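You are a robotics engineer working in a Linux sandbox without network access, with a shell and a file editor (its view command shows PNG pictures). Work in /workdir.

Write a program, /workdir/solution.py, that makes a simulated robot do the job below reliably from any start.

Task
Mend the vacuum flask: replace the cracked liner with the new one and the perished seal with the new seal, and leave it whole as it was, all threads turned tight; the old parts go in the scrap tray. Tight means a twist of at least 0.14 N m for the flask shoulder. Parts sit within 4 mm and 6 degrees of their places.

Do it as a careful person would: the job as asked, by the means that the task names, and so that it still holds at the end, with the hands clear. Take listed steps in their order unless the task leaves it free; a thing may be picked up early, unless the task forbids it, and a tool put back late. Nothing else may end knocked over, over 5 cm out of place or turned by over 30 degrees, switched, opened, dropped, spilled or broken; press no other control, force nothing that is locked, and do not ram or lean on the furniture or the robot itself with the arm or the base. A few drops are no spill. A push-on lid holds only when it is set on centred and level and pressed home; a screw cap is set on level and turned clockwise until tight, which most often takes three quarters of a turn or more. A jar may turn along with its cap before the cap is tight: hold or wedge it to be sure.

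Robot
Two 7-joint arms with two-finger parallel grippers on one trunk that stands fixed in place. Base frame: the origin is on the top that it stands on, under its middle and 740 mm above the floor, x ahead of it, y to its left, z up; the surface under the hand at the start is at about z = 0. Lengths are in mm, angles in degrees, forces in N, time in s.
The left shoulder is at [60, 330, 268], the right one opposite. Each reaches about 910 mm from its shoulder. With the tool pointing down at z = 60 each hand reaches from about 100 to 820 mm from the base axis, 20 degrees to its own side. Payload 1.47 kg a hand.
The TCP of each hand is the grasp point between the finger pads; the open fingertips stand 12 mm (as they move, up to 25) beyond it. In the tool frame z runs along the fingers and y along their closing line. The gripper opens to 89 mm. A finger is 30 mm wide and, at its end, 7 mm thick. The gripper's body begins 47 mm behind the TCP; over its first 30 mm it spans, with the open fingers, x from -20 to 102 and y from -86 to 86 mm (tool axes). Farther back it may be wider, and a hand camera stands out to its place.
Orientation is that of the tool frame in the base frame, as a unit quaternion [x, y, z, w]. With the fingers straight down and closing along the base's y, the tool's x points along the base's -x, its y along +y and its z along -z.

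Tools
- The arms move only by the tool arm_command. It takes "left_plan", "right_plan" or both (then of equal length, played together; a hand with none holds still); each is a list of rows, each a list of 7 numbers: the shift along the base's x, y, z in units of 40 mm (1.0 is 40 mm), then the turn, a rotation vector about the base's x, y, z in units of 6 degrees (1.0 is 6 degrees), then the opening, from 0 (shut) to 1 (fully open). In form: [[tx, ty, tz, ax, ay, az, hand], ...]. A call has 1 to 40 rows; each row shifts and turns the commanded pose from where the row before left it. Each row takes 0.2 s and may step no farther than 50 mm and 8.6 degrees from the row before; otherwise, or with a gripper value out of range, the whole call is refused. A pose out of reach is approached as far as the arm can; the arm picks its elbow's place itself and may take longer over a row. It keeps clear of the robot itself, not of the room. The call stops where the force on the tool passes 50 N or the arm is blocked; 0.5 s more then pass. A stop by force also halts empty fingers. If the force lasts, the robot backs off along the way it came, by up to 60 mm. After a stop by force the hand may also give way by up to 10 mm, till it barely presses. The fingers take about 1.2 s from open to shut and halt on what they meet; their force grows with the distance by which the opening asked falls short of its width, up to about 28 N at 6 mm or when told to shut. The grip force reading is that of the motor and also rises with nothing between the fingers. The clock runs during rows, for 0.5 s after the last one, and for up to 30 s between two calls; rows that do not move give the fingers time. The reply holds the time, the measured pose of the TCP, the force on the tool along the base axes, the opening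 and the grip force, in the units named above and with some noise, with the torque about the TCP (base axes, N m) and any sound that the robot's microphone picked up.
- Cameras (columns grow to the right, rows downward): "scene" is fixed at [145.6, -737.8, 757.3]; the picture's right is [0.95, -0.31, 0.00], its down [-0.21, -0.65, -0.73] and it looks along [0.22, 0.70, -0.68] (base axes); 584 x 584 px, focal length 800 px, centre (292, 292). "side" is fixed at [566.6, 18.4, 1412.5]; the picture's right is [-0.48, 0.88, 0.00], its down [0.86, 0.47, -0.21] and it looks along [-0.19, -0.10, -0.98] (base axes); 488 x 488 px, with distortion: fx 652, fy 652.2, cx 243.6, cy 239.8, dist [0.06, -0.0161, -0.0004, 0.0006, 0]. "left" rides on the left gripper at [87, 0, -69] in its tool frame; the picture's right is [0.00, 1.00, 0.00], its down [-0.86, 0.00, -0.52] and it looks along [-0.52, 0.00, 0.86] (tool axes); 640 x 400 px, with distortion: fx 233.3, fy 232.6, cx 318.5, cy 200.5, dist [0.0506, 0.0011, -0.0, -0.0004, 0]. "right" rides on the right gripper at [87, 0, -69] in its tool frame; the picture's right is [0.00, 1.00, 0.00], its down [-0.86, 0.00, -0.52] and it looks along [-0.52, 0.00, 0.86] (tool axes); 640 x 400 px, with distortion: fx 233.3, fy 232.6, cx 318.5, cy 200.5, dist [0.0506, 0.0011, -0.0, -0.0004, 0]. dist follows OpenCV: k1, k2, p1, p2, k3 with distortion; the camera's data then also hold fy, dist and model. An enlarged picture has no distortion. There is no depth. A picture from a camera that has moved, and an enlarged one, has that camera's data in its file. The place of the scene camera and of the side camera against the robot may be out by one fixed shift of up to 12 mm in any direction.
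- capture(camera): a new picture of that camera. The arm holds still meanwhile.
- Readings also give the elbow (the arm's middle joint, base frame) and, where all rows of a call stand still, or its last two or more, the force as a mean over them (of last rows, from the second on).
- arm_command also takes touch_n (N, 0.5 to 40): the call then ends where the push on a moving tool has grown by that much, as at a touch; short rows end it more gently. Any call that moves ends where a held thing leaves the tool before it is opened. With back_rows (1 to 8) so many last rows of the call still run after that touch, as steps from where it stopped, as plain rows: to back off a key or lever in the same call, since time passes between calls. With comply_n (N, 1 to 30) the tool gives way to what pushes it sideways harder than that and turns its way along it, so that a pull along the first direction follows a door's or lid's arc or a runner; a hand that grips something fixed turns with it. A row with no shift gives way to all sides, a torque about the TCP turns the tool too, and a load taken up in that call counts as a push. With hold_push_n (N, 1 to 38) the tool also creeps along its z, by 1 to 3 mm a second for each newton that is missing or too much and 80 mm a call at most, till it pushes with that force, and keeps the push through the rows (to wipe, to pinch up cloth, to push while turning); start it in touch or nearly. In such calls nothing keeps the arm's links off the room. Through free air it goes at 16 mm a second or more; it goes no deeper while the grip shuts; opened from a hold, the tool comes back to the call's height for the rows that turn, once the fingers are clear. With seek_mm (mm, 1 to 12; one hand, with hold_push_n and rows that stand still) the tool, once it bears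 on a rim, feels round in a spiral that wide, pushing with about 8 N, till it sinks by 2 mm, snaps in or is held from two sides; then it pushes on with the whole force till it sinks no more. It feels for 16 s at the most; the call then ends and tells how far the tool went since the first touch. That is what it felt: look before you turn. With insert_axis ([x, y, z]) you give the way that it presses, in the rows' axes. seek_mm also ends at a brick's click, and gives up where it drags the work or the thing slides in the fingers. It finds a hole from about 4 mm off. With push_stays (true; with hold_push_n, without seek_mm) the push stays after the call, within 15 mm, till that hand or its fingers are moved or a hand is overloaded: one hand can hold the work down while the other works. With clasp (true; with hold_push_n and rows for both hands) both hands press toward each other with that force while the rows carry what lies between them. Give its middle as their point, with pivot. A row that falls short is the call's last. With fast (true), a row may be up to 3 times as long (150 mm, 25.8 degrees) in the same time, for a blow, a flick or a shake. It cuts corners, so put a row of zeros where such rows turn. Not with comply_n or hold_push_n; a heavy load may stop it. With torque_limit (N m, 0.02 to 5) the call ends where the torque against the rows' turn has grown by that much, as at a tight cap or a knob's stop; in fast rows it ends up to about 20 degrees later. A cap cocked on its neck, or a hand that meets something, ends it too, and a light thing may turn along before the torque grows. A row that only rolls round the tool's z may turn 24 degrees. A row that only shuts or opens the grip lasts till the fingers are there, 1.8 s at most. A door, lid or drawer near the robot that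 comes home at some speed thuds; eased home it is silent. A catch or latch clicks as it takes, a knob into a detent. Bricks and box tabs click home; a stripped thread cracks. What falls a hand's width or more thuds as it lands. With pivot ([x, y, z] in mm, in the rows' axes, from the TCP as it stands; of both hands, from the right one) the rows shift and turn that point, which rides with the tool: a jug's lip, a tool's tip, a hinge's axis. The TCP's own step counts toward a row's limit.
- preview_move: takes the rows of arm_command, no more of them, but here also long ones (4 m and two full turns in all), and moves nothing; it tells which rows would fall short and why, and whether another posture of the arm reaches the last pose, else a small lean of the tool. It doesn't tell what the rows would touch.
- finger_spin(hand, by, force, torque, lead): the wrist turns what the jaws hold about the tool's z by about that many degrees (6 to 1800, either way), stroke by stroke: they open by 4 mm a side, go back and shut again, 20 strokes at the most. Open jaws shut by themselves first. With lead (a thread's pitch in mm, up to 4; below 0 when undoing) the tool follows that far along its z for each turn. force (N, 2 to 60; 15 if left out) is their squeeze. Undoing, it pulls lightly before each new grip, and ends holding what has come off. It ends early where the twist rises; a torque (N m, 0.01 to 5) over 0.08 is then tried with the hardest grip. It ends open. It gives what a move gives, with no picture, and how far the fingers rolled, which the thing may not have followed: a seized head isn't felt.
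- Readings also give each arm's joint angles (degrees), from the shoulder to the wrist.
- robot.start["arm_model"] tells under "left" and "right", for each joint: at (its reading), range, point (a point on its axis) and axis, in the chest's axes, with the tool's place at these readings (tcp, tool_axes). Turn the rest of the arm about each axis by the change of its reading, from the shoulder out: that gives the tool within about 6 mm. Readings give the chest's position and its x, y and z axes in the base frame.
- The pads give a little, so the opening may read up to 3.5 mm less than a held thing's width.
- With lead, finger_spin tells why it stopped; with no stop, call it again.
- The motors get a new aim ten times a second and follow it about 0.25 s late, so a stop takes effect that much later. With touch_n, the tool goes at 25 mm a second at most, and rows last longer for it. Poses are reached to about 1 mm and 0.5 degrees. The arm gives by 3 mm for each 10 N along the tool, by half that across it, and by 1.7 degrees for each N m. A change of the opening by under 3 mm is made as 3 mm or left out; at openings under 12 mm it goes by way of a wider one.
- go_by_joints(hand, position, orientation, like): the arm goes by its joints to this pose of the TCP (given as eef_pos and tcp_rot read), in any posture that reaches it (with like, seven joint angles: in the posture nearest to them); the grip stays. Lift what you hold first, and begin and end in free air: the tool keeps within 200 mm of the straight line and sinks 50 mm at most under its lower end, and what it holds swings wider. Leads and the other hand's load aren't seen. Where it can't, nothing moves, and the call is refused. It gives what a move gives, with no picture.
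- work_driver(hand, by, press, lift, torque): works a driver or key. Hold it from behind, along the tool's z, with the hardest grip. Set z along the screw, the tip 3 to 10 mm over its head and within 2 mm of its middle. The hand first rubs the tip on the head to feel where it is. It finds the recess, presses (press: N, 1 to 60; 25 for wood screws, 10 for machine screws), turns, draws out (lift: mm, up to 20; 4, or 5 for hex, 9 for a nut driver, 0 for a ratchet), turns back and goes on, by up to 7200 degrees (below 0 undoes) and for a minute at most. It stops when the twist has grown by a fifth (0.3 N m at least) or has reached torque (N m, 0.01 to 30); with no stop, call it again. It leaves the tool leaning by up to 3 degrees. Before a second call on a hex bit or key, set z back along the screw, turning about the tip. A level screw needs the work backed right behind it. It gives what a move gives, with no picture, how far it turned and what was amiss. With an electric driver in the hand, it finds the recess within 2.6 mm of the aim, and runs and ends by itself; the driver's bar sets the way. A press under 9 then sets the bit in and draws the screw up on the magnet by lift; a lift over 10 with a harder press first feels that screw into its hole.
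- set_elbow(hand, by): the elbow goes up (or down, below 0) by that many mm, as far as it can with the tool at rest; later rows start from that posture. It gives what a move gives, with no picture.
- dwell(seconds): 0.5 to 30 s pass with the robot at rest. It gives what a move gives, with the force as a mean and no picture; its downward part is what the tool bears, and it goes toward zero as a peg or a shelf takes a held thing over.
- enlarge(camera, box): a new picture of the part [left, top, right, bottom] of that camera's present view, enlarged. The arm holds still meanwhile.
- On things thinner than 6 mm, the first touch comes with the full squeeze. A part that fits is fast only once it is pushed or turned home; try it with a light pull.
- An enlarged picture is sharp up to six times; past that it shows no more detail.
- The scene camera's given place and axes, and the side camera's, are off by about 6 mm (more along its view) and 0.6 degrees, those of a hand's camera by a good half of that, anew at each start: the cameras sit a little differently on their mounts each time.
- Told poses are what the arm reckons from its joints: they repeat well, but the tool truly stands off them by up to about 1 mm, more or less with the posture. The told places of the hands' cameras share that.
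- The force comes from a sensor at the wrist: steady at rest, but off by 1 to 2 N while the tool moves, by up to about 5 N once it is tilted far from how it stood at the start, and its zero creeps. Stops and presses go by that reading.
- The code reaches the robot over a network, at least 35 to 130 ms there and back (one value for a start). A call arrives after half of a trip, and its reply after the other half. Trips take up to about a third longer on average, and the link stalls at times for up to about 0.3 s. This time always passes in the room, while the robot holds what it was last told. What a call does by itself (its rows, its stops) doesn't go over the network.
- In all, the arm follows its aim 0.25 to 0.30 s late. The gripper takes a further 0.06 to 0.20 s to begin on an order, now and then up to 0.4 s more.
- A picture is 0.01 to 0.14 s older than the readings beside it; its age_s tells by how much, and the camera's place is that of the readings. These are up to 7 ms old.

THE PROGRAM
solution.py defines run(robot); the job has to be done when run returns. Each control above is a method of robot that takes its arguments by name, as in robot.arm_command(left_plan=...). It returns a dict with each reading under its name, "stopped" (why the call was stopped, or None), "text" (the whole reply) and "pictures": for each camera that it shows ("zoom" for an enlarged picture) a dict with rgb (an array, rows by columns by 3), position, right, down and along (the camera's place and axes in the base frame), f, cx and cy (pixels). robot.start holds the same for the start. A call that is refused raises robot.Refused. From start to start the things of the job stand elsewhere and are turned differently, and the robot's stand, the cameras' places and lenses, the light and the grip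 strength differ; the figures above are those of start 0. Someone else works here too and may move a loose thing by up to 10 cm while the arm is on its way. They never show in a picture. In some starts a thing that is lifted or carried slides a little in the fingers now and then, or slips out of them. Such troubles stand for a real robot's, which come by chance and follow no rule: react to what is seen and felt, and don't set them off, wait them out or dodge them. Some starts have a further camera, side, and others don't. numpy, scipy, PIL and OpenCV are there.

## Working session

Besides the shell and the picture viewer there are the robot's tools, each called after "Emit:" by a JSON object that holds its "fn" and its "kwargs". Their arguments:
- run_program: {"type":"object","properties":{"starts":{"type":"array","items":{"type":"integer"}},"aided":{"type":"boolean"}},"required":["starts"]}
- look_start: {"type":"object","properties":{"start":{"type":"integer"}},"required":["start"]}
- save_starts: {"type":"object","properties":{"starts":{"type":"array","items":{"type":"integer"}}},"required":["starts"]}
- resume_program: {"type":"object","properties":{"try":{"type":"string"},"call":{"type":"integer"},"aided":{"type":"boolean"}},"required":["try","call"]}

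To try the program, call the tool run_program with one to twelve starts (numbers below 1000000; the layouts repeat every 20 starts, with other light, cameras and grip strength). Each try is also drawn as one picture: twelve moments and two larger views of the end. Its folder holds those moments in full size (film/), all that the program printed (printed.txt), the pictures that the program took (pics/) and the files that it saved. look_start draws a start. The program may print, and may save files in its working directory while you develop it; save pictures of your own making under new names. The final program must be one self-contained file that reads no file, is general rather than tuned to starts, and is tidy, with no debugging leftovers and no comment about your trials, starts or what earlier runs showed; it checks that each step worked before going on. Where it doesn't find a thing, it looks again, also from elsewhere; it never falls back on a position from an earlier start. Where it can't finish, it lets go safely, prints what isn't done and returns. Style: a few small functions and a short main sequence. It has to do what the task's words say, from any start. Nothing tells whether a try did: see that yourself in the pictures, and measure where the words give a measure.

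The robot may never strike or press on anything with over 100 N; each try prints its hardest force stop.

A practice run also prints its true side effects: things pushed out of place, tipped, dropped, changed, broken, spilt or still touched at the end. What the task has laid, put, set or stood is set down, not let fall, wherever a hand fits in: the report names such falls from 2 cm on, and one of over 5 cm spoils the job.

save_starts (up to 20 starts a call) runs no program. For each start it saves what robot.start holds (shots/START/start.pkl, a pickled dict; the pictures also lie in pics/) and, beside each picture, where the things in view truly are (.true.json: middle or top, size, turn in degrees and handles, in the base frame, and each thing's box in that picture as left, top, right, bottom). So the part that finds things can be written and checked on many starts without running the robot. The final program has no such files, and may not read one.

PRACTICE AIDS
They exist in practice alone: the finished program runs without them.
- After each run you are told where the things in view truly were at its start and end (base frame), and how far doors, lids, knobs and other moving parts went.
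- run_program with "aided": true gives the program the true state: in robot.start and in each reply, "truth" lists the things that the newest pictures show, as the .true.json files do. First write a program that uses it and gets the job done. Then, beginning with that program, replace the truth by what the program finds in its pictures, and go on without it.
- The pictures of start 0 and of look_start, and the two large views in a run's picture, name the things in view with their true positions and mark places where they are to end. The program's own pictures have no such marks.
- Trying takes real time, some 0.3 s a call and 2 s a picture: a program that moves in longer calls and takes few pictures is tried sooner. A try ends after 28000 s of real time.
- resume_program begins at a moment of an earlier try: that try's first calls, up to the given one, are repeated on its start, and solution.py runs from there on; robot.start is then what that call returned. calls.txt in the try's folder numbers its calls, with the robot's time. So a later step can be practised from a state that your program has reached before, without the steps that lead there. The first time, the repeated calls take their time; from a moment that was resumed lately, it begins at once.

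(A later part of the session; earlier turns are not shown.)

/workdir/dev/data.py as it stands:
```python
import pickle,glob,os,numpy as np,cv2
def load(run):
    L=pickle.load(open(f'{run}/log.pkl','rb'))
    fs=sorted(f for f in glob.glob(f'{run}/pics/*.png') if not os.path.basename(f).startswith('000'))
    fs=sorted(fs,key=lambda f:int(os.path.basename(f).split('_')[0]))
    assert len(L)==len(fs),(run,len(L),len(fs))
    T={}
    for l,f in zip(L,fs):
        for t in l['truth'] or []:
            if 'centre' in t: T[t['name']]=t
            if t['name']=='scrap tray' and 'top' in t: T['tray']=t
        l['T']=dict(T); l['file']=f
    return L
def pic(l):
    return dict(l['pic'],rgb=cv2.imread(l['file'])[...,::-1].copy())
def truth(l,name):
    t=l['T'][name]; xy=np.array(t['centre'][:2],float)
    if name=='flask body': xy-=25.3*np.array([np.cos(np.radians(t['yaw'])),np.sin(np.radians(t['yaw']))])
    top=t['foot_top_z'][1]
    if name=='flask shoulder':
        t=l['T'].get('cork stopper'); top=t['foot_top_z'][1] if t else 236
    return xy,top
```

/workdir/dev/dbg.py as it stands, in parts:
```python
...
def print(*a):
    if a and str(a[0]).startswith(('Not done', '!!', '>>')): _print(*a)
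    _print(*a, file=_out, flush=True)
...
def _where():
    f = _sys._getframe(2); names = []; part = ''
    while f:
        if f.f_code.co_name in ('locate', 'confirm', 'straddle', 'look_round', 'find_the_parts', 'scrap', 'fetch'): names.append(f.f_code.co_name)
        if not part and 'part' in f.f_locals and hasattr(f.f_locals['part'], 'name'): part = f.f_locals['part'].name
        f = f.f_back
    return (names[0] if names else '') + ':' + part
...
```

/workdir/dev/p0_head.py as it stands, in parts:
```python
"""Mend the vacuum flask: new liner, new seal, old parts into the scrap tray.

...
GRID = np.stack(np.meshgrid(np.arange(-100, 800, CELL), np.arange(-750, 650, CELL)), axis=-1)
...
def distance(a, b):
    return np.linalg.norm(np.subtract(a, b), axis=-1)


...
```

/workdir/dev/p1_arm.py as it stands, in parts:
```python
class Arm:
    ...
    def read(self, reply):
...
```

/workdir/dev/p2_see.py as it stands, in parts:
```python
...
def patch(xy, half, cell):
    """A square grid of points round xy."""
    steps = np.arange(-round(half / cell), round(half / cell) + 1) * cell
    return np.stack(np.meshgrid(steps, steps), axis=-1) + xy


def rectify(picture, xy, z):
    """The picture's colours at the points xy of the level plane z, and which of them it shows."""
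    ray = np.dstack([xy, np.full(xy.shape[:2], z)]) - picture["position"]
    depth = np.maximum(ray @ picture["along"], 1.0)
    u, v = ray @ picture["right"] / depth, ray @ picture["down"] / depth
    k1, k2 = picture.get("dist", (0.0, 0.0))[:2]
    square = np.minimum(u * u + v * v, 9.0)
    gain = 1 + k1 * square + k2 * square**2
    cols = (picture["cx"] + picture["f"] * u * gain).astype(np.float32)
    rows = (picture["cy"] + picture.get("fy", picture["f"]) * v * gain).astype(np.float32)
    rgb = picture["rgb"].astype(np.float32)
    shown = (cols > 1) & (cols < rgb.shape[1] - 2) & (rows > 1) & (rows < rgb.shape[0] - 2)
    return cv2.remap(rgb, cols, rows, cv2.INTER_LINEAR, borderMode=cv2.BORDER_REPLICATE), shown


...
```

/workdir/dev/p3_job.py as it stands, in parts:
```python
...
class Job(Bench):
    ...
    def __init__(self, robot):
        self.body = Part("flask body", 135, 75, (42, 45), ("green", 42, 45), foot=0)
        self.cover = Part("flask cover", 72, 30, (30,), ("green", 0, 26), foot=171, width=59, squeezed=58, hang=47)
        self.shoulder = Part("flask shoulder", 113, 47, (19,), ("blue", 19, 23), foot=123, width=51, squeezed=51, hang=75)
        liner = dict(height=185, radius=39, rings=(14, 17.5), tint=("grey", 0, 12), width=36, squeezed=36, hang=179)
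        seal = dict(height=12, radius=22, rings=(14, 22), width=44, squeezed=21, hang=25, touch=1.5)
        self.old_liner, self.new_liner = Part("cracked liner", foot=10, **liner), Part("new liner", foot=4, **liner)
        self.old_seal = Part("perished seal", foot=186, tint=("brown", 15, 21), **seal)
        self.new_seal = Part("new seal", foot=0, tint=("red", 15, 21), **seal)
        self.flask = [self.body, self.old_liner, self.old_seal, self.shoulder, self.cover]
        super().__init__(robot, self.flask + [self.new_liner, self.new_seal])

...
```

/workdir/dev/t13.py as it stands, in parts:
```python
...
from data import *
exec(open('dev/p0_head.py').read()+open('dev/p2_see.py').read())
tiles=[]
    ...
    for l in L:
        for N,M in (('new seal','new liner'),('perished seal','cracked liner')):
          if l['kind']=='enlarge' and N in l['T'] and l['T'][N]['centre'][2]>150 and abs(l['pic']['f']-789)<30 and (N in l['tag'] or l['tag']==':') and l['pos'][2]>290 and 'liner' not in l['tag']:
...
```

View /tmp/m.png

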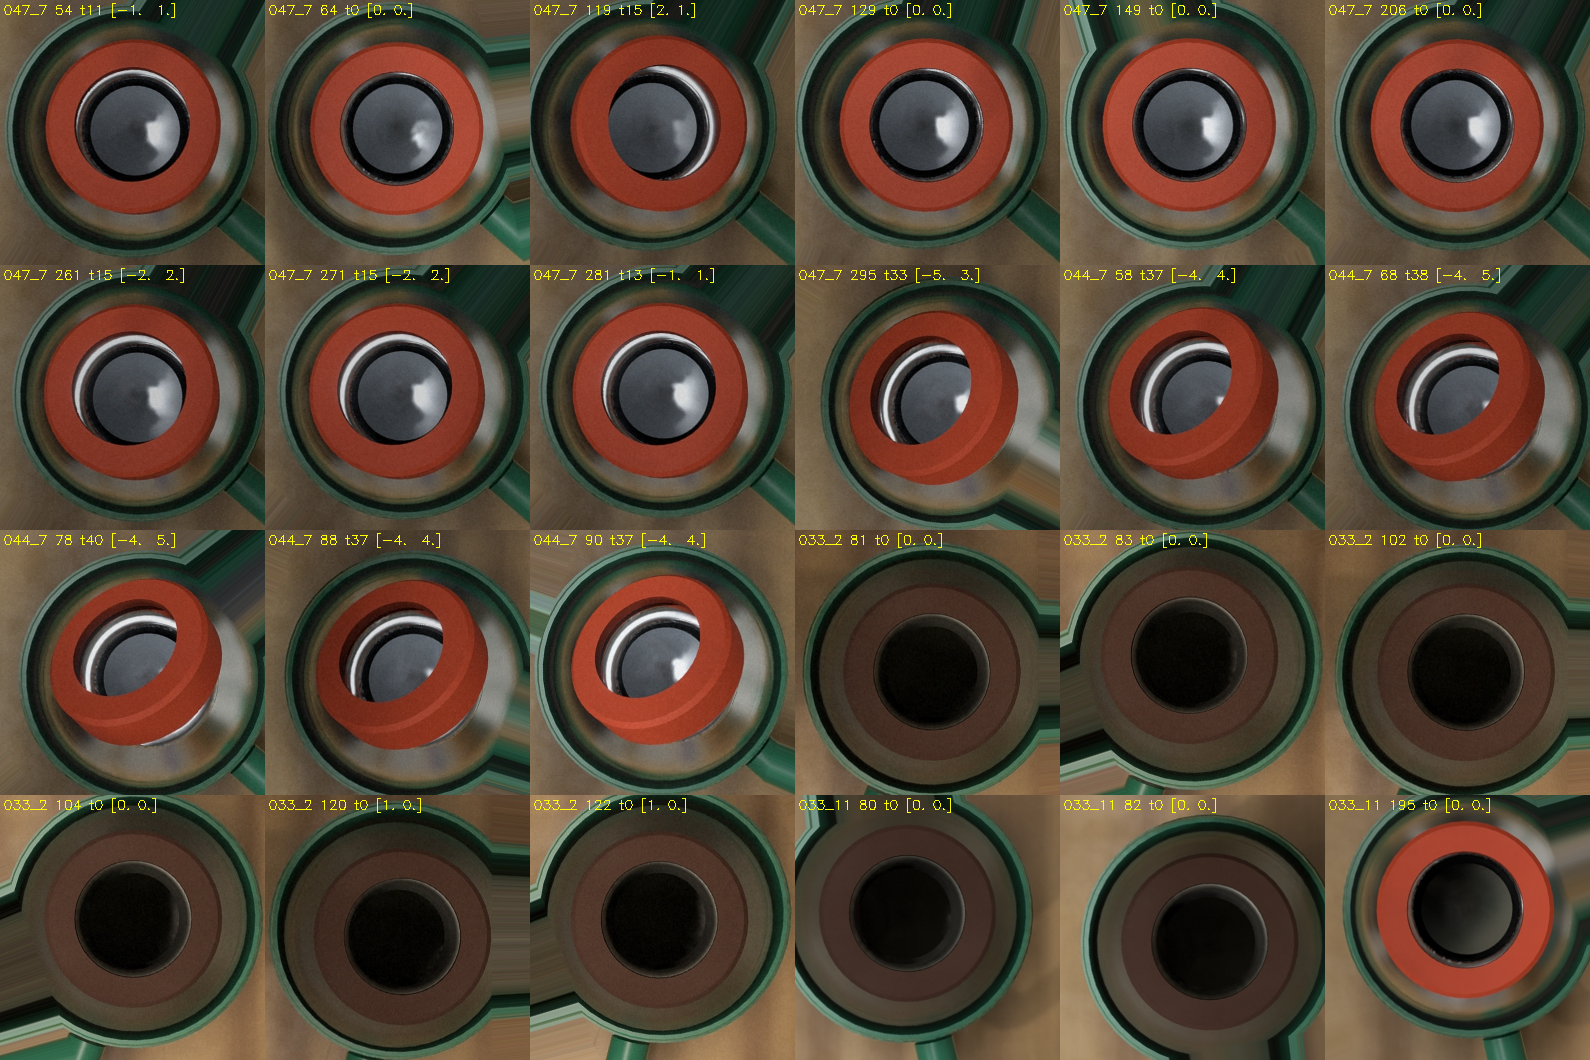

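```bash
cd /workdir; cat > dev/t14.py <<'EOF'
import sys,glob; sys.path.insert(0,'dev')
from data import *
exec(open('dev/p0_head.py').read()+open('dev/p2_see.py').read())
np.set_printoptions(precision=1,suppress=True,linewidth=200)
def outline(picture, xy, z):
    grid = patch(xy, 32, 0.25)
    r, g, b = np.moveaxis(cv2.GaussianBlur(rectify(picture, grid, z)[0], (0, 0), 1.5), -1, 0)
    redder, out = (r - g) / (r + g + 40), distance(grid, xy)
    level = (np.median(redder[abs(out - 18) < 2]) + np.median(redder[abs(out - 26) < 2])) / 2
    patches, _ = ndimage.label((redder > level) & (out < 31))
    ring = patches == np.argmax(np.bincount(patches.ravel())[1:]) + 1
    whole = ndimage.binary_fill_holes(ring)
    return grid[whole].mean(axis=0), grid[whole & ~ring].mean(axis=0), ring, whole
tiles=[]
for run in sys.argv[1:]:
    L=load('runs/'+run)
    for l in L:
        for N,M in (('new seal','new liner'),('perished seal','cracked liner')):
          if l['kind']=='enlarge' and N in l['T'] and l['T'][N]['centre'][2]>150 and abs(l['pic']['f']-789)<30 and (N in l['tag'] or l['tag']==':') and l['pos'][2]>290 and 'liner' not in l['tag']:
            xy,top=truth(l,N); p=pic(l)
            if distance(p['position'][:2],xy)>15: continue
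            c,h,ring,whole=outline(p,xy,198)
            sh=xy-truth(l,M)[0] if M in l['T'] else np.zeros(2); d=h-c
            print(run,l['n'],N[:3],'t',l['T'][N]['tilt'],'true',sh,round(np.degrees(np.arctan2(sh[1],sh[0]))),'lean',round(np.linalg.norm(d),2),np.round(np.degrees(np.arctan2(d[1],d[0]))),'c-true',c-xy,'cam',p['position'][:2]-c,'areas',whole.sum()//16,(whole&~ring).sum()//16)
            tiles.append(cv2.resize((ring*120+whole*100).astype(np.uint8)[::-1],(160,160)))
n=10; tiles+= [tiles[0]*0]*(-len(tiles)%n)
cv2.imwrite('/tmp/m.png',np.vstack([np.hstack(tiles[i:i+n]) for i in range(0,len(tiles),n)]))
EOF
python dev/t14.py 047_start7 044_start7 033_start{2,11,1,0,3,4,5,7,9,10} 2>&1 | grep -v Warn
```

```text
047_start7 54 new t 11 true [-1.  1.] 135 lean 0.75 108.0 c-true [0.1 1.4] cam [-0.7 -0.9] areas 1527 620
047_start7 64 new t 0 true [0. 0.] 0 lean 0.13 37.0 c-true [-0.3  0.9] cam [-0.6  0.5] areas 1488 618
047_start7 119 new t 15 true [2. 1.] 27 lean 1.1 13.0 c-true [-0.9  2.1] cam [-2.1 -1.2] areas 1542 601
047_start7 129 new t 0 true [0. 0.] 0 lean 0.35 16.0 c-true [-0.4  1.8] cam [-1.4  0.1] areas 1494 621
047_start7 149 new t 0 true [0. 0.] 0 lean 0.26 17.0 c-true [-0.9  1.9] cam [ 0.3 -0.3] areas 1500 616
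047_start7 206 new t 0 true [0. 0.] 0 lean 0.37 -11.0 c-true [-0.2  1.7] cam [-0.1 -0.7] areas 1487 616
047_start7 261 new t 15 true [-2.  2.] 135 lean 0.99 123.0 c-true [-0.2  1.3] cam [0.1 0.4] areas 1537 616
047_start7 271 new t 15 true [-2.  2.] 135 lean 0.99 123.0 c-true [-0.1  1.5] cam [-0.2  1. ] areas 1535 618
047_start7 281 new t 13 true [-1.  1.] 135 lean 1.0 124.0 c-true [-0.6  1.7] cam [-0.9  0.9] areas 1534 622
047_start7 295 new t 33 true [-5.  3.] 149 lean 2.77 148.0 c-true [ 1.4 -0.3] cam [ 0.8 -0.3] areas 1434 470
044_start7 58 new t 37 true [-4.  4.] 135 lean 3.22 142.0 c-true [0.2 0.9] cam [ 1.6 -2.6] areas 1410 438
044_start7 68 new t 38 true [-4.  5.] 129 lean 3.29 138.0 c-true [0.5 0.2] cam [ 1.9 -2.7] areas 1388 425
044_start7 78 new t 40 true [-4.  5.] 129 lean 3.45 134.0 c-true [0.9 0.1] cam [ 1.8 -3.5] areas 1365 402
044_start7 88 new t 37 true [-4.  4.] 135 lean 3.13 133.0 c-true [ 1.2 -0.7] cam [ 1.7 -2.5] areas 1398 425
044_start7 90 new t 37 true [-4.  4.] 135 lean 2.91 133.0 c-true [-1.2  0.6] cam [-2.7  1.1] areas 1421 435
033_start2 81 per t 0 true [0. 0.] 0 lean 0.17 47.0 c-true [ 1.1 -2.4] cam [0.3 1.2] areas 1545 667
033_start2 83 per t 0 true [0. 0.] 0 lean 0.17 25.0 c-true [-0.8  1.8] cam [ 2.6 -5. ] areas 1556 665
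033_start2 102 per t 0 true [0. 0.] 0 lean 0.2 33.0 c-true [ 2.1 -2.5] cam [-0.5 -0.2] areas 1550 666
033_start2 104 per t 0 true [0. 0.] 0 lean 0.18 19.0 c-true [0.2 2.1] cam [ 0.6 -0.4] areas 1556 668
033_start2 120 per t 0 true [1. 0.] 0 lean 0.17 33.0 c-true [ 1.2 -2.3] cam [-4.2  2.6] areas 1542 668
033_start2 122 per t 0 true [1. 0.] 0 lean 0.16 15.0 c-true [-0.8  1.9] cam [0.4 0.8] areas 1554 666
033_start11 80 per t 0 true [0. 0.] 0 lean 0.67 75.0 c-true [-4.9  2.9] cam [-2.5 -1.2] areas 1642 635
033_start11 82 per t 0 true [0. 0.] 0 lean 0.27 40.0 c-true [ 4.3 -3.6] cam [-0.4 -0.3] areas 1572 651
033_start11 195 new t 0 true [0. 0.] 0 lean 0.12 -47.0 c-true [1.9 4.4] cam [ 0.1 -1.3] areas 1559 638
033_start11 210 new t 0 true [0. 0.] 0 lean 0.09 5.0 c-true [ 4.9 -2.3] cam [-0.5 -0.7] areas 1561 637
033_start11 212 new t 0 true [0. 0.] 0 lean 0.18 64.0 c-true [-5.9  0.9] cam [ 0.7 -0.2] areas 1624 606
033_start1 90 per t 0 true [1. 0.] 0 lean 0.75 139.0 c-true [-6.7 -0.7] cam [-0.1 -3.1] areas 1947 577
033_start1 92 per t 0 true [1. 0.] 0 lean 0.38 126.0 c-true [1.3 0.4] cam [-7.4 -0.6] areas 1435 574
033_start0 78 per t 0 true [1. 0.] 0 lean 0.3 48.0 c-true [1.3 0.8] cam [-3.7  0.7] areas 1509 642
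033_start0 80 per t 0 true [1. 0.] 0 lean 0.37 44.0 c-true [ 1.9 -1. ] cam [ 2.2 -1.6] areas 1501 645
033_start3 81 per t 0 true [0. 0.] 0 lean 0.17 42.0 c-true [-3.9 -2.1] cam [-2.1  0.2] areas 1412 593
033_start3 83 per t 0 true [0. 0.] 0 lean 0.26 60.0 c-true [2.7 3.5] cam [-1.3  1.2] areas 1402 595
033_start4 79 per t 0 true [0. 0.] 0 lean 0.16 27.0 c-true [-0.9 -1.6] cam [-0.4 -3. ] areas 1495 649
033_start4 81 per t 0 true [0. 0.] 0 lean 0.23 38.0 c-true [4.9 0.2] cam [-7.2 -3.4] areas 1538 640
033_start4 93 per t 0 true [0. 0.] 0 lean 0.17 23.0 c-true [-0.9 -1.5] cam [ 1.8 -1.4] areas 1498 647
033_start4 95 per t 0 true [0. 0.] 0 lean 0.23 32.0 c-true [4.9 0.2] cam [ 1.3 -1.5] areas 1528 641
033_start4 106 per t 0 true [0. 0.] 0 lean 0.18 28.0 c-true [-1.  -1.2] cam [ 1.9 -0.9] areas 1495 646
033_start4 108 per t 0 true [0. 0.] 0 lean 0.23 32.0 c-true [ 4.9 -0. ] cam [ 1.3 -1.2] areas 1530 640
033_start4 118 per t 0 true [0. 0.] 0 lean 0.19 27.0 c-true [-0.8 -1.3] cam [ 1.7 -0.4] areas 1499 647
033_start4 120 per t 0 true [0. 0.] 0 lean 0.22 37.0 c-true [4.8 0.1] cam [ 1.5 -0.3] areas 1529 645
033_start4 130 per t 0 true [0. 0.] 0 lean 0.2 28.0 c-true [-0.8 -1.6] cam [ 1.1 -0.3] areas 1498 646
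033_start4 132 per t 0 true [0. 0.] 0 lean 0.22 38.0 c-true [5.  0.3] cam [ 1.3 -0.1] areas 1530 641
033_start4 142 per t 0 true [0. 0.] 0 lean 0.18 28.0 c-true [-1.  -1.3] cam [ 1.4 -0.4] areas 1501 649
033_start4 144 per t 0 true [0. 0.] 0 lean 0.23 35.0 c-true [4.9 0.1] cam [ 1.1 -0.8] areas 1529 642
033_start5 93 per t 0 true [0. 0.] 0 lean 0.09 33.0 c-true [ 0.1 -0.8] cam [-0.2 -1.2] areas 1516 644
033_start5 95 per t 0 true [0. 0.] 0 lean 0.08 32.0 c-true [0.3 0.4] cam [-0.2 -1.9] areas 1515 642
033_start5 112 per t 40 true [6. 6.] 45 lean 3.76 45.0 c-true [-1.1 -2.3] cam [-3.8 -7. ] areas 1352 381
033_start5 114 per t 40 true [6. 6.] 45 lean 3.08 45.0 c-true [-0.8 -0.5] cam [0.1 0.2] areas 1397 378
033_start5 129 per t 40 true [5. 5.] 45 lean 3.41 59.0 c-true [-0.2 -2.7] cam [2.4 1.2] areas 1453 402
033_start5 131 per t 40 true [5. 5.] 45 lean 3.35 50.0 c-true [-0.1 -0.8] cam [2.  2.2] areas 1412 409
033_start5 146 per t 45 true [5. 6.] 50 lean 3.45 52.0 c-true [-0.4 -2. ] cam [4.2 0.5] areas 1377 338
033_start5 148 per t 45 true [5. 6.] 50 lean 3.48 50.0 c-true [-0.1 -0.6] cam [1.8 2.3] areas 1369 344
033_start5 158 per t 45 true [5. 6.] 50 lean 3.47 51.0 c-true [-0.6 -1.8] cam [2.8 0.7] areas 1372 341
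033_start5 160 per t 45 true [5. 6.] 50 lean 3.47 51.0 c-true [-0.2 -0.7] cam [2.  2.6] areas 1367 341
033_start5 170 per t 45 true [5. 6.] 50 lean 3.51 51.0 c-true [-0.6 -2.1] cam [2.8 0.5] areas 1369 343
033_start5 172 per t 45 true [5. 6.] 50 lean 3.51 51.0 c-true [-0.3 -0.7] cam [1.9 1.1] areas 1367 338
033_start7 85 per t 0 true [0. 0.] 0 lean 0.18 35.0 c-true [-1.5  1.6] cam [ 0.3 -2.8] areas 1486 633
033_start7 87 per t 0 true [0. 0.] 0 lean 0.25 53.0 c-true [ 0.1 -0.3] cam [-0.7  1.9] areas 1469 638
033_start7 197 new t 18 true [-2.  2.] 135 lean 1.22 139.0 c-true [-2.   1.4] cam [ 2.  -0.3] areas 1546 581
033_start7 199 new t 18 true [-2.  2.] 135 lean 1.05 136.0 c-true [-0.3 -0.3] cam [-1.7  2.2] areas 1528 576
033_start7 216 new t 65 true [-13.   8.] 148 lean 7.4 128.0 c-true [ 2.4 -3.9] cam [ 7.9 -1. ] areas 1256 9
033_start7 218 new t 65 true [-13.   8.] 148 lean 3.37 143.0 c-true [ 2.3 -2.1] cam [ 4.  -4.1] areas 1035 20
033_start7 220 new t 65 true [-13.   8.] 148 lean 3.05 141.0 c-true [ 1.5 -4. ] cam [-0.1  3.4] areas 1311 18
033_start7 222 new t 65 true [-13.   8.] 148 lean 2.51 145.0 c-true [ 1.5 -1.6] cam [0.4 1.6] areas 1075 22
033_start7 225 new t 65 true [-13.   8.] 148 lean 6.32 121.0 c-true [ 1.4 -4. ] cam [0.1 3.7] areas 1309 14
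033_start7 228 new t 65 true [-13.   8.] 148 lean 3.33 147.0 c-true [ 2.5 -1.8] cam [ 6.5 -1.9] areas 1019 19
033_start7 231 new t 65 true [-13.   8.] 148 lean 3.89 162.0 c-true [ 1.2 -4. ] cam [0.1 0.7] areas 1280 17
033_start7 240 new t 65 true [-13.   8.] 148 lean 6.57 123.0 c-true [ 1.5 -3.8] cam [-0.4  5. ] areas 1317 14
033_start7 242 new t 65 true [-13.   8.] 148 lean 2.69 137.0 c-true [ 1.7 -1.9] cam [-0.8 -1.7] areas 1064 23
033_start7 244 new t 65 true [-13.   8.] 148 lean 6.8 122.0 c-true [ 1.4 -3.8] cam [-1.6  4.7] areas 1334 15
033_start7 246 new t 65 true [-13.   8.] 148 lean 2.42 140.0 c-true [ 1.5 -1.6] cam [-1.1  0.3] areas 1063 25
033_start7 248 new t 65 true [-13.   8.] 148 lean 6.52 121.0 c-true [ 1.6 -3.8] cam [-1.   4.4] areas 1331 14
033_start9 85 per t 0 true [ 0. -1.] -90 lean 0.36 27.0 c-true [-2.4 -3.2] cam [1.6 1.4] areas 1484 633
033_start9 87 per t 0 true [ 0. -1.] -90 lean 0.45 24.0 c-true [3.3 3.7] cam [-5.  -5.7] areas 1516 619
033_start9 89 per t 0 true [ 0. -1.] -90 lean 0.34 27.0 c-true [-2.1 -3.1] cam [1.9 1.1] areas 1486 636
033_start10 81 per t 0 true [1. 1.] 45 lean 0.19 -157.0 c-true [-1.2 -1.3] cam [-4.6 -2.3] areas 1594 680
033_start10 83 per t 0 true [1. 1.] 45 lean 0.31 46.0 c-true [-1.6  0.4] cam [ 0.4 -1.7] areas 1577 679
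033_start10 99 per t 0 true [0. 0.] 0 lean 2.55 -139.0 c-true [0.8 0.4] cam [-6.8 -4.3] areas 1734 683
033_start10 101 per t 0 true [0. 0.] 0 lean 0.16 24.0 c-true [-1.   0.6] cam [-0.5  0.1] areas 1577 680
```

View /tmp/m.png

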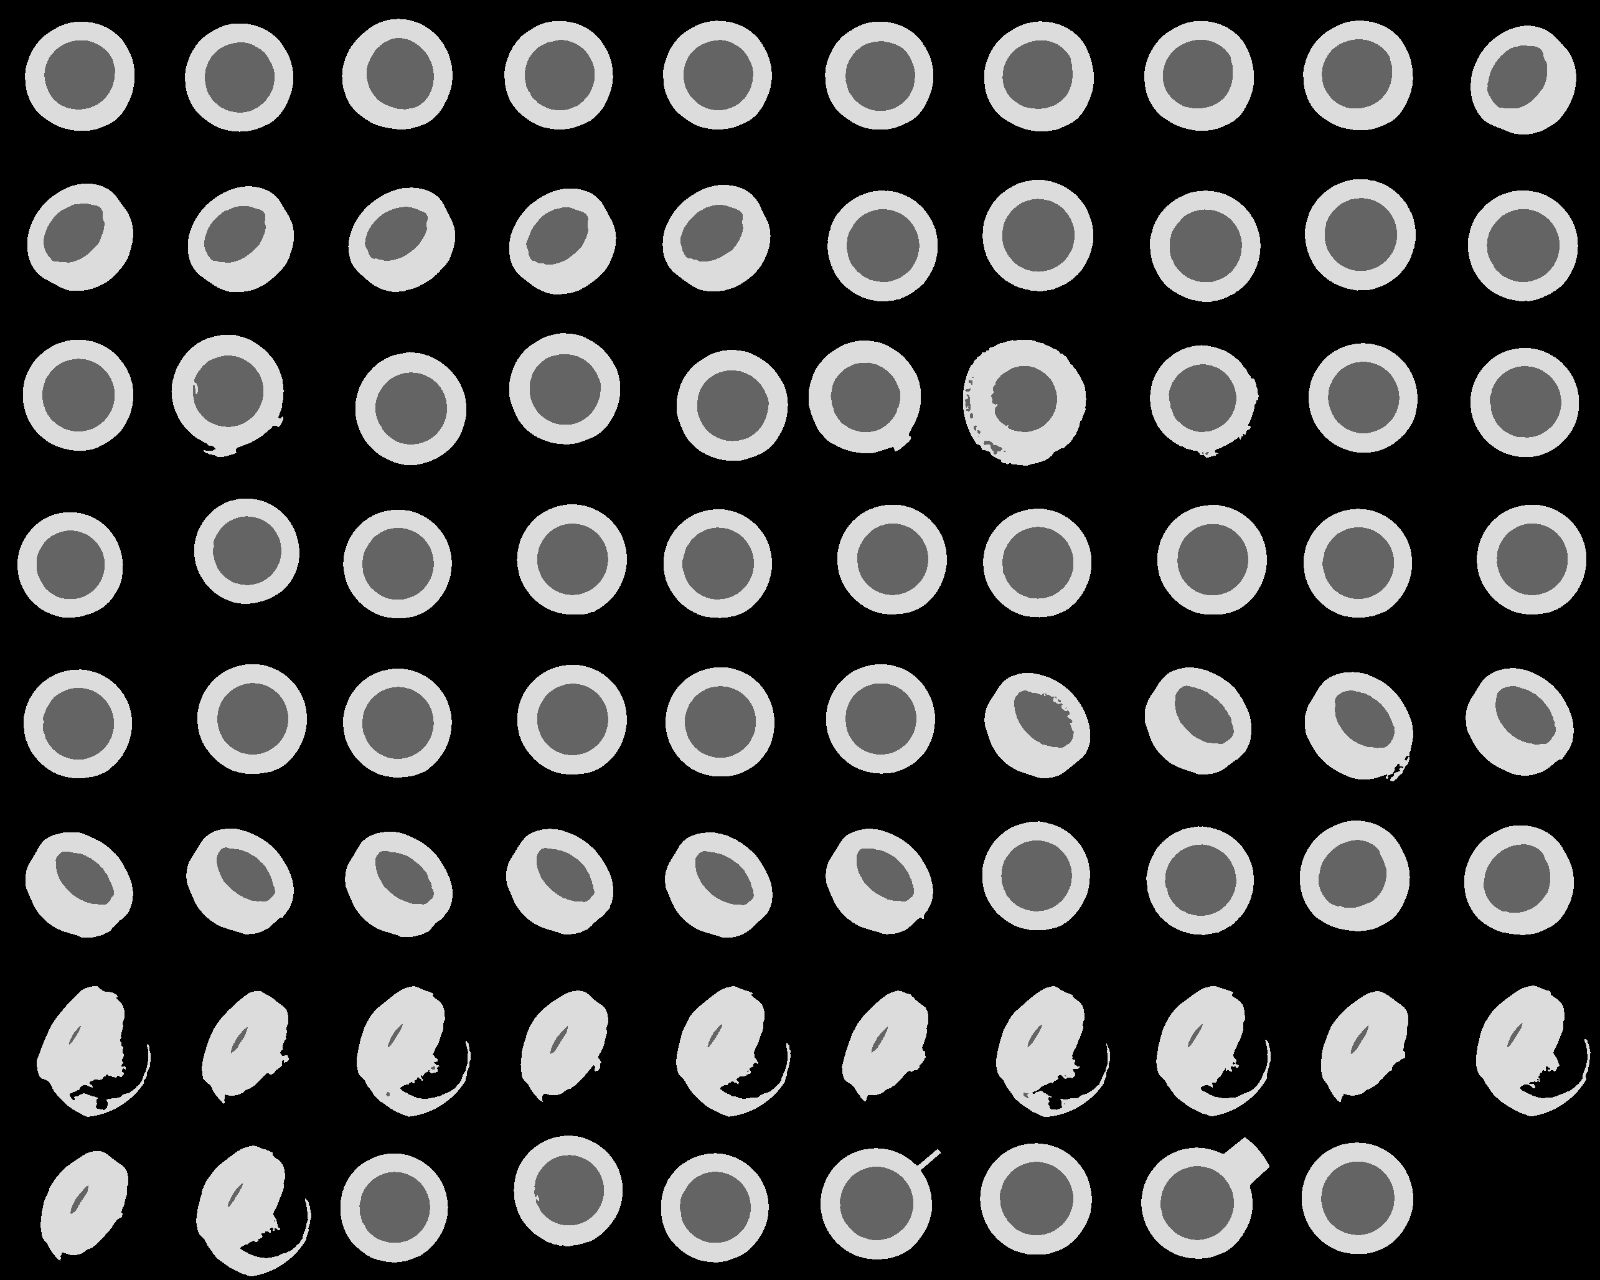

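```bash
cd /workdir
grep -H "TRAY" runs/033_start*/log.txt | cut -c1-120; cat > dev/t15.py <<'EOF'
import sys,glob; sys.path.insert(0,'dev')
from data import *
exec(open('dev/p0_head.py').read()+open('dev/p2_see.py').read())
tiles=[]
for run in sys.argv[1:]:
    L=[l for l in load('runs/'+run) if l['tag'].startswith('look_round') and l['width']<60][:4]
    for l in L:
        p=pic(l); t=l['T']['tray']['top']
        g=patch(np.array(t[:2]),250,2.); rgb,sh=rectify(p,g,20)
        im=np.ascontiguousarray(np.clip(rgb*sh[...,None],0,255).astype(np.uint8)[::-1])
        cv2.putText(im,f"{run[9:]} {l['n']} {l['side']}",(3,14),0,.45,(255,255,0)); tiles.append(im)
n=6; tiles=tiles[:24]; tiles+= [tiles[0]*0]*(-len(tiles)%n)
cv2.imwrite('/tmp/m.png',np.vstack([np.hstack(tiles[i:i+n]) for i in range(0,len(tiles),n)])[...,::-1])
EOF
python dev/t15.py 033_start{1,3,9,10,11,7}
```

```text
runs/033_start0/log.txt:   TRAY (array([385., 150.]), 175) 0.79 [383.0, 150.0, 4.0]
runs/033_start0/log.txt:   TRAY (array([385., 150.]), 5) 0.84 [383.0, 150.0, 4.0]
runs/033_start1/log.txt:   TRAY (array([385., 250.]), 175) 0.63 [383.0, 250.0, 4.0]
runs/033_start1/log.txt:   TRAY (array([  10., -680.]), 0) 0.6 [383.0, 250.0, 4.0]
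runs/033_start1/log.txt:   TRAY (array([ 690., -565.]), 10) 0.46 [383.0, 250.0, 4.0]
runs/033_start1/log.txt:   TRAY (array([270., 575.]), 135) 0.48 [383.0, 250.0, 4.0]
runs/033_start10/log.txt:   TRAY (array([385., 355.]), 175) 0.69 [383.0, 350.0, 4.0]
runs/033_start10/log.txt:   TRAY (array([380., 350.]), 5) 0.59 [383.0, 350.0, 4.0]
runs/033_start11/log.txt:   TRAY (array([390., 150.]), 175) 0.75 [383.0, 150.0, 4.0]
runs/033_start11/log.txt:   TRAY (array([385., 155.]), 5) 0.83 [383.0, 150.0, 4.0]
runs/033_start11/log.txt:   TRAY (array([385., 160.]), 175) 0.51 [383.0, 150.0, 4.0]
runs/033_start2/log.txt:   TRAY (array([290., 250.]), 175) 0.78 [283.0, 250.0, 4.0]
runs/033_start2/log.txt:   TRAY (array([285., 250.]), 175) 0.53 [283.0, 250.0, 4.0]
runs/033_start3/log.txt:   TRAY (array([385., 150.]), 175) 0.73 [383.0, 150.0, 4.0]
runs/033_start3/log.txt:   TRAY (array([385., 150.]), 5) 0.83 [383.0, 150.0, 4.0]
runs/033_start3/log.txt:   TRAY (array([ 740., -535.]), 135) 0.53 [383.0, 150.0, 4.0]
runs/033_start4/log.txt:   TRAY (array([335., 300.]), 175) 0.71 [333.0, 300.0, 4.0]
runs/033_start5/log.txt:   TRAY (array([285., 245.]), 175) 0.78 [283.0, 250.0, 4.0]
runs/033_start7/log.txt:   TRAY (array([385., 150.]), 175) 0.75 [383.0, 150.0, 4.0]
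runs/033_start7/log.txt:   TRAY (array([385., 155.]), 5) 0.78 [383.0, 150.0, 4.0]
runs/033_start7/log.txt:   TRAY (array([385., 160.]), 175) 0.5 [383.0, 150.0, 4.0]
runs/033_start9/log.txt:   TRAY (array([340., 365.]), 90) 0.55 [383.0, 350.0, 4.0]
runs/033_start9/log.txt:   TRAY (array([385., 350.]), 5) 0.78 [383.0, 350.0, 4.0]
```

View /tmp/m.png

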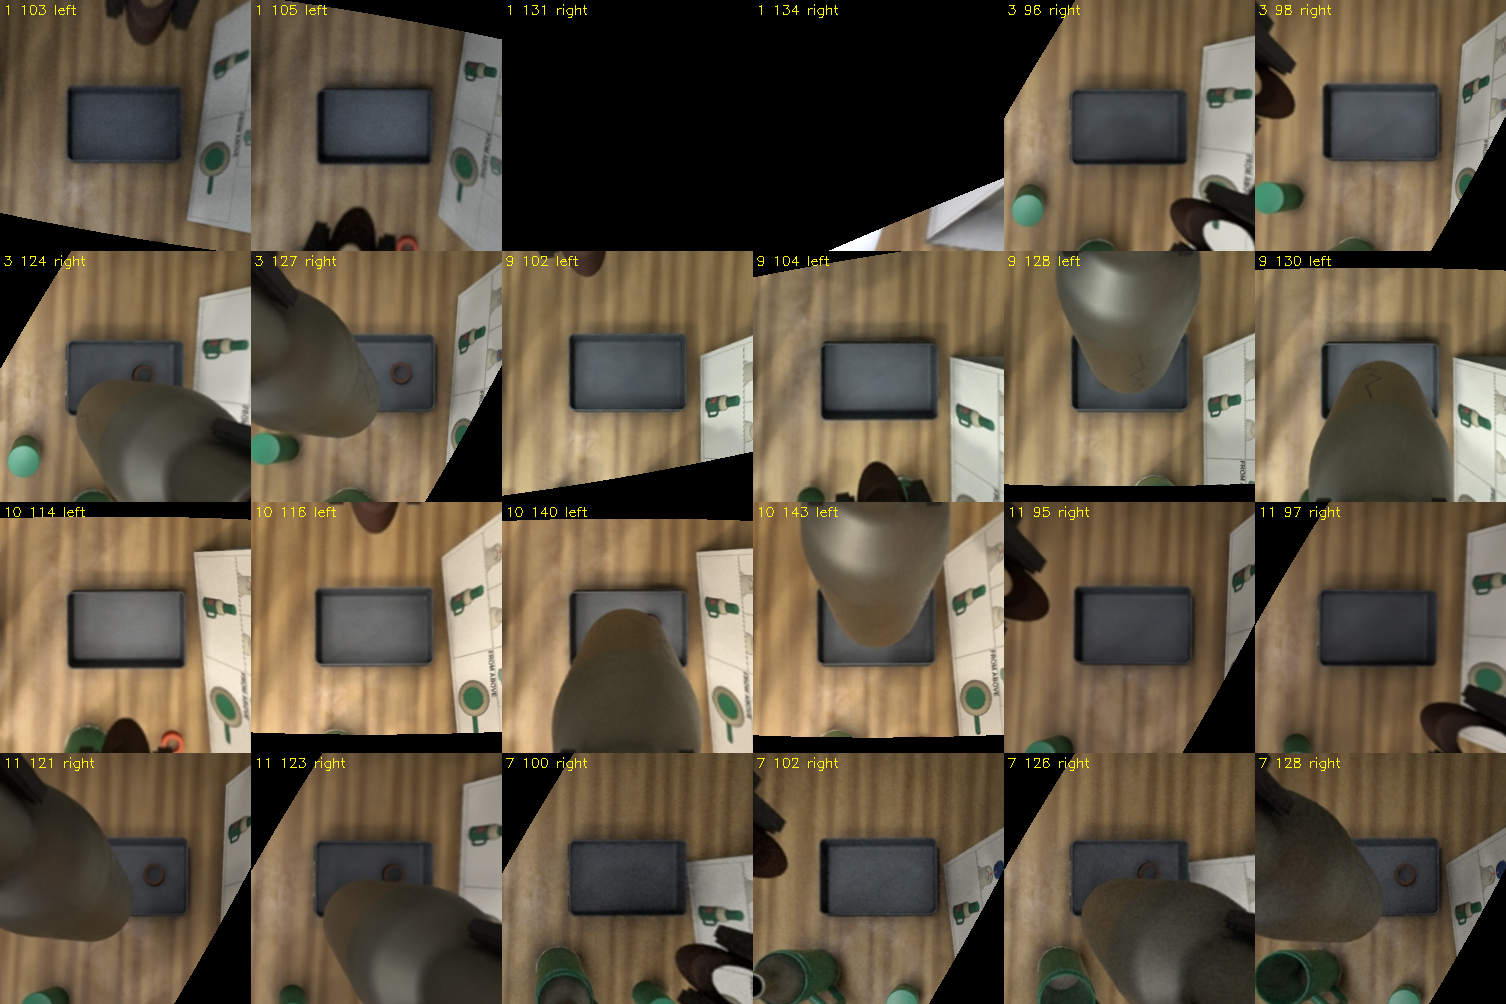

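```bash
cd /workdir; ls shots | tr '\n' ' '; ls shots/0 runs/033_start1/pics | head -20; cat > dev/t16.py <<'EOF'
import sys,glob,json; sys.path.insert(0,'dev')
from data import *
exec(open('dev/p0_head.py').read()+open('dev/p2_see.py').read())
np.set_printoptions(precision=2,suppress=True,linewidth=220)
def startpic(run,side):
    p=json.load(open(f'{run}/pics/000_{side}.json')); p={k:np.array(v) if isinstance(v,list) else v for k,v in p.items()}
    p['rgb']=cv2.imread(f'{run}/pics/000_{side}.png')[...,::-1]; return p
def wood(p):
    rgb,sh=rectify(p,patch([350,0],300,10.),0); return np.median(rgb[sh],axis=0)
def rb(c):
    r,g,b=c; return np.array([(r-g)/(r+g+20),(b-g)/(b+g+20),g/100])
bands={'flask cover':(0,26),'flask shoulder':(19,23),'new seal':(15,21),'perished seal':(15,21),'cracked liner':(0,12),'new liner':(0,12),'flask body':(42,45)}
out={}
for run in sorted(glob.glob('runs/033_start*')):
    L=load(run)
    W={s:wood(startpic(run,s)) for s in ('left','right')}
    print(run,W,[wood(pic(l)) for l in L[:2]])
    seen=set()
    for l in L:
        name=l['tag'].split(':')[-1]; gain=np.array([150,115,80])/W[l['side']]
        if l['kind']=='enlarge' and name in bands and name in l['T'] and (name,l['side'],l['T'][name]['centre'][2]>100) not in seen:
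            seen.add((name,l['side'],l['T'][name]['centre'][2]>100)); xy,top=truth(l,name); p=pic(l)
            if distance(p['position'][:2],xy)>20: continue
            g=patch(p['position'][:2],50,1.); rgb,sh=rectify(p,g,top); d=distance(g,p['position'][:2]); m=sh&(d>bands[name][0])&(d<bands[name][1])
            out.setdefault(name,[]).append(rb(np.median(rgb[m],axis=0)*gain))
        if l['kind']=='capture' and l['tag'].startswith('look_round') and ('tray',l['side']) not in seen and l['width']>60 or l['kind']=='capture' and l['tag'].startswith('look_round') and l['width']<25:
            p=pic(l); rgb,sh=rectify(p,patch(np.array(l['T']['tray']['top'][:2]),50,5.),4)
            if sh.all() and distance(p['position'][:2],l['T']['tray']['top'][:2])<400: seen.add(('tray',l['side'])); out.setdefault('tray',[]).append(rb(np.median(rgb[sh],axis=0)*gain))
for k,v in out.items():
    v=np.array(v); print(k,len(v),'\n  ',v[:,0],'\n  ',v[:,1],'\n  ',v[:,2])
EOF
python dev/t16.py
```

```text
0 1 10 11 12 13 14 15 16 17 18 19 2 3 4 5 6 7 8 9 runs/033_start1/pics:
000_left.json
000_left.png
000_right.json
000_right.png
000_scene.json
000_scene.png
000_side.json
000_side.png
005_right.json
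005_right.png
008_right.json
008_right.png
010_right.json
010_right.png
013_right.json
013_right.png
018_zoom.json
018_zoom.png
021_zoom.json
runs/033_start0 {'left': array([160.93, 127.59,  94.05], dtype=float32), 'right': array([142.84, 115.21,  79.19], dtype=float32)} [array([142.78, 114.28,  77.19], dtype=float32), array([144.14, 117.69,  83.  ], dtype=float32)]
runs/033_start1 {'left': array([106.89,  91.79,  70.65], dtype=float32), 'right': array([123.92, 102.53,  79.87], dtype=float32)} [array([119.31,  98.78,  75.75], dtype=float32), array([143.15, 119.72,  93.36], dtype=float32)]
runs/033_start10 {'left': array([174.67, 138.1 ,  92.59], dtype=float32), 'right': array([155.04, 122.95,  82.76], dtype=float32)} [array([173.38, 133.45,  88.14], dtype=float32), array([184.22, 144.15,  99.59], dtype=float32)]
runs/033_start11 {'left': array([131.64, 108.86,  76.75], dtype=float32), 'right': array([118.82,  96.75,  67.91], dtype=float32)} [array([118.15,  94.73,  66.43], dtype=float32), array([137.56, 111.04,  80.93], dtype=float32)]
runs/033_start2 {'left': array([139.89, 107.88,  74.7 ], dtype=float32), 'right': array([127.44, 102.96,  71.58], dtype=float32)} [array([131.12, 103.97,  71.89], dtype=float32), array([150.16, 120.72,  87.19], dtype=float32)]
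runs/033_start3 {'left': array([125.51, 109.42,  82.6 ], dtype=float32), 'right': array([139.81, 119.25,  86.75], dtype=float32)} [array([144.15, 120.33,  85.76], dtype=float32), array([153.62, 131.43,  97.47], dtype=float32)]
runs/033_start4 {'left': array([169.  , 136.  ,  91.87], dtype=float32), 'right': array([149.02, 123.07,  82.99], dtype=float32)} [array([171.21, 135.71,  88.59], dtype=float32), array([156.08, 126.03,  85.07], dtype=float32)]
runs/033_start5 {'left': array([167.94, 141.84, 105.33], dtype=float32), 'right': array([136.65, 114.89,  84.26], dtype=float32)} [array([125.29, 104.08,  73.81], dtype=float32), array([150.15, 125.84,  92.98], dtype=float32)]
runs/033_start7 {'left': array([157.56, 129.36,  97.47], dtype=float32), 'right': array([128.38, 110.23,  79.52], dtype=float32)} [array([130.12, 109.63,  77.07], dtype=float32), array([143.45, 121.3 ,  89.07], dtype=float32)]
runs/033_start9 {'left': array([154.97, 134.17,  96.77], dtype=float32), 'right': array([133.67, 114.17,  81.5 ], dtype=float32)} [array([139.17, 114.22,  79.1 ], dtype=float32), array([146.51, 122.56,  88.33], dtype=float32)]
tray 30 
   [0.02 0.01 0.02 0.   0.   0.01 0.03 0.02 0.01 0.02 0.01 0.02 0.02 0.02 0.02 0.02 0.03 0.02 0.03 0.01 0.03 0.03 0.03 0.05 0.07 0.07 0.06 0.02 0.02 0.02] 
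   [ 0.    0.01  0.01  0.01  0.01  0.    0.01  0.01  0.02  0.02  0.02  0.02  0.01 -0.01 -0.    0.    0.    0.    0.   -0.    0.    0.01  0.01 -0.05 -0.03 -0.04 -0.04  0.    0.    0.  ] 
   [0.61 0.8  0.54 0.7  0.85 1.   0.72 0.99 0.88 0.69 0.79 0.63 0.83 0.96 0.75 0.62 0.67 0.83 0.77 0.77 0.59 0.59 0.77 0.56 0.45 0.47 0.57 0.66 0.75 0.86]
flask cover 20 
   [-0.18 -0.14 -0.17 -0.25 -0.15 -0.17 -0.17 -0.15 -0.16 -0.18 -0.14 -0.14 -0.16 -0.17 -0.11 -0.19 -0.13 -0.24 -0.2  -0.18] 
   [-0.1  -0.08 -0.09 -0.12 -0.08 -0.1  -0.1  -0.08 -0.1  -0.1  -0.1  -0.09 -0.1  -0.11 -0.1  -0.12 -0.08 -0.12 -0.12 -0.11] 
   [1.51 1.3  1.74 1.32 1.61 1.24 1.34 1.26 1.56 1.32 1.44 1.37 1.44 1.16 1.51 1.25 1.39 1.11 1.44 1.34]
flask shoulder 20 
   [ 0.03 -0.1   0.02 -0.12  0.03 -0.01  0.02 -0.11  0.03 -0.05  0.05  0.03  0.01 -0.01  0.03 -0.04  0.04 -0.08  0.   -0.04] 
   [-0.    0.18  0.04  0.14  0.06  0.11  0.07  0.19  0.04  0.1   0.01  0.1   0.07  0.08 -0.01  0.12  0.05  0.17  0.11  0.12] 
   [1.18 0.86 1.55 0.73 1.3  1.06 1.15 0.71 1.3  0.85 1.3  1.08 1.25 1.26 1.46 0.89 1.34 0.93 0.94 0.92]
perished seal 19 
   [0.17 0.17 0.16 0.16 0.17 0.16 0.14 0.17 0.16 0.17 0.17 0.17 0.17 0.19 0.17 0.18 0.18 0.17 0.17] 
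   [-0.09 -0.1  -0.09 -0.09 -0.09 -0.08 -0.08 -0.08 -0.08 -0.1  -0.1  -0.09 -0.09 -0.11 -0.1  -0.09 -0.09 -0.1  -0.09] 
   [0.47 0.36 0.51 0.57 0.5  0.51 0.43 0.56 0.45 0.5  0.5  0.57 0.41 0.4  0.55 0.59 0.44 0.34 0.53]
cracked liner 11 
   [0.04 0.03 0.02 0.04 0.01 0.03 0.02 0.02 0.01 0.01 0.01] 
   [-0.1  -0.05 -0.02 -0.08 -0.02 -0.09 -0.05 -0.02 -0.01 -0.04 -0.02] 
   [0.08 0.03 0.01 0.07 0.01 0.07 0.04 0.03 0.01 0.02 0.01]
flask body 2 
   [-0.1  -0.02] 
   [-0.12 -0.12] 
   [1.21 0.9 ]
new liner 3 
   [0.03 0.03 0.03] 
   [-0.04  0.02 -0.02] 
   [0.36 0.69 0.22]
new seal 4 
   [0.23 0.42 0.39 0.4 ] 
   [-0.11 -0.15 -0.15 -0.17] 
   [1.07 0.82 0.96 0.85]
```

```bash
cd /workdir; cat > dev/t17.py <<'EOF'
import sys,glob,json; sys.path.insert(0,'dev')
from data import *
exec(open('dev/p0_head.py').read()+open('dev/p2_see.py').read())
def startpic(run,side):
    p=json.load(open(f'{run}/pics/000_{side}.json')); p={k:np.array(v) if isinstance(v,list) else v for k,v in p.items()}
    p['rgb']=cv2.imread(f'{run}/pics/000_{side}.png')[...,::-1]; return p
def wood(p):
    rgb,sh=rectify(p,patch([350,0],300,10.),0); return np.median(rgb[sh],axis=0)
rows=[]
for s in sys.argv[1:]:
    run='runs/'+s; L=load(run); gain=np.array([150,116,81])/wood(startpic(run,'right')); t=[]
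    for l in L[:4]:
        rgb,sh=rectify(pic(l),GRID,0); t.append(np.clip(rgb*gain*sh[...,None],0,255).astype(np.uint8)[::-1])
    rows.append(np.hstack(t))
im=np.hstack([np.vstack(rows[:2]),np.vstack(rows[2:])])
cv2.imwrite('/tmp/m.png',cv2.resize(im,None,fx=1.35,fy=1.35)[...,::-1])
EOF
python dev/t17.py 033_start{9,1,10,4}
```

```text
(no output)
```

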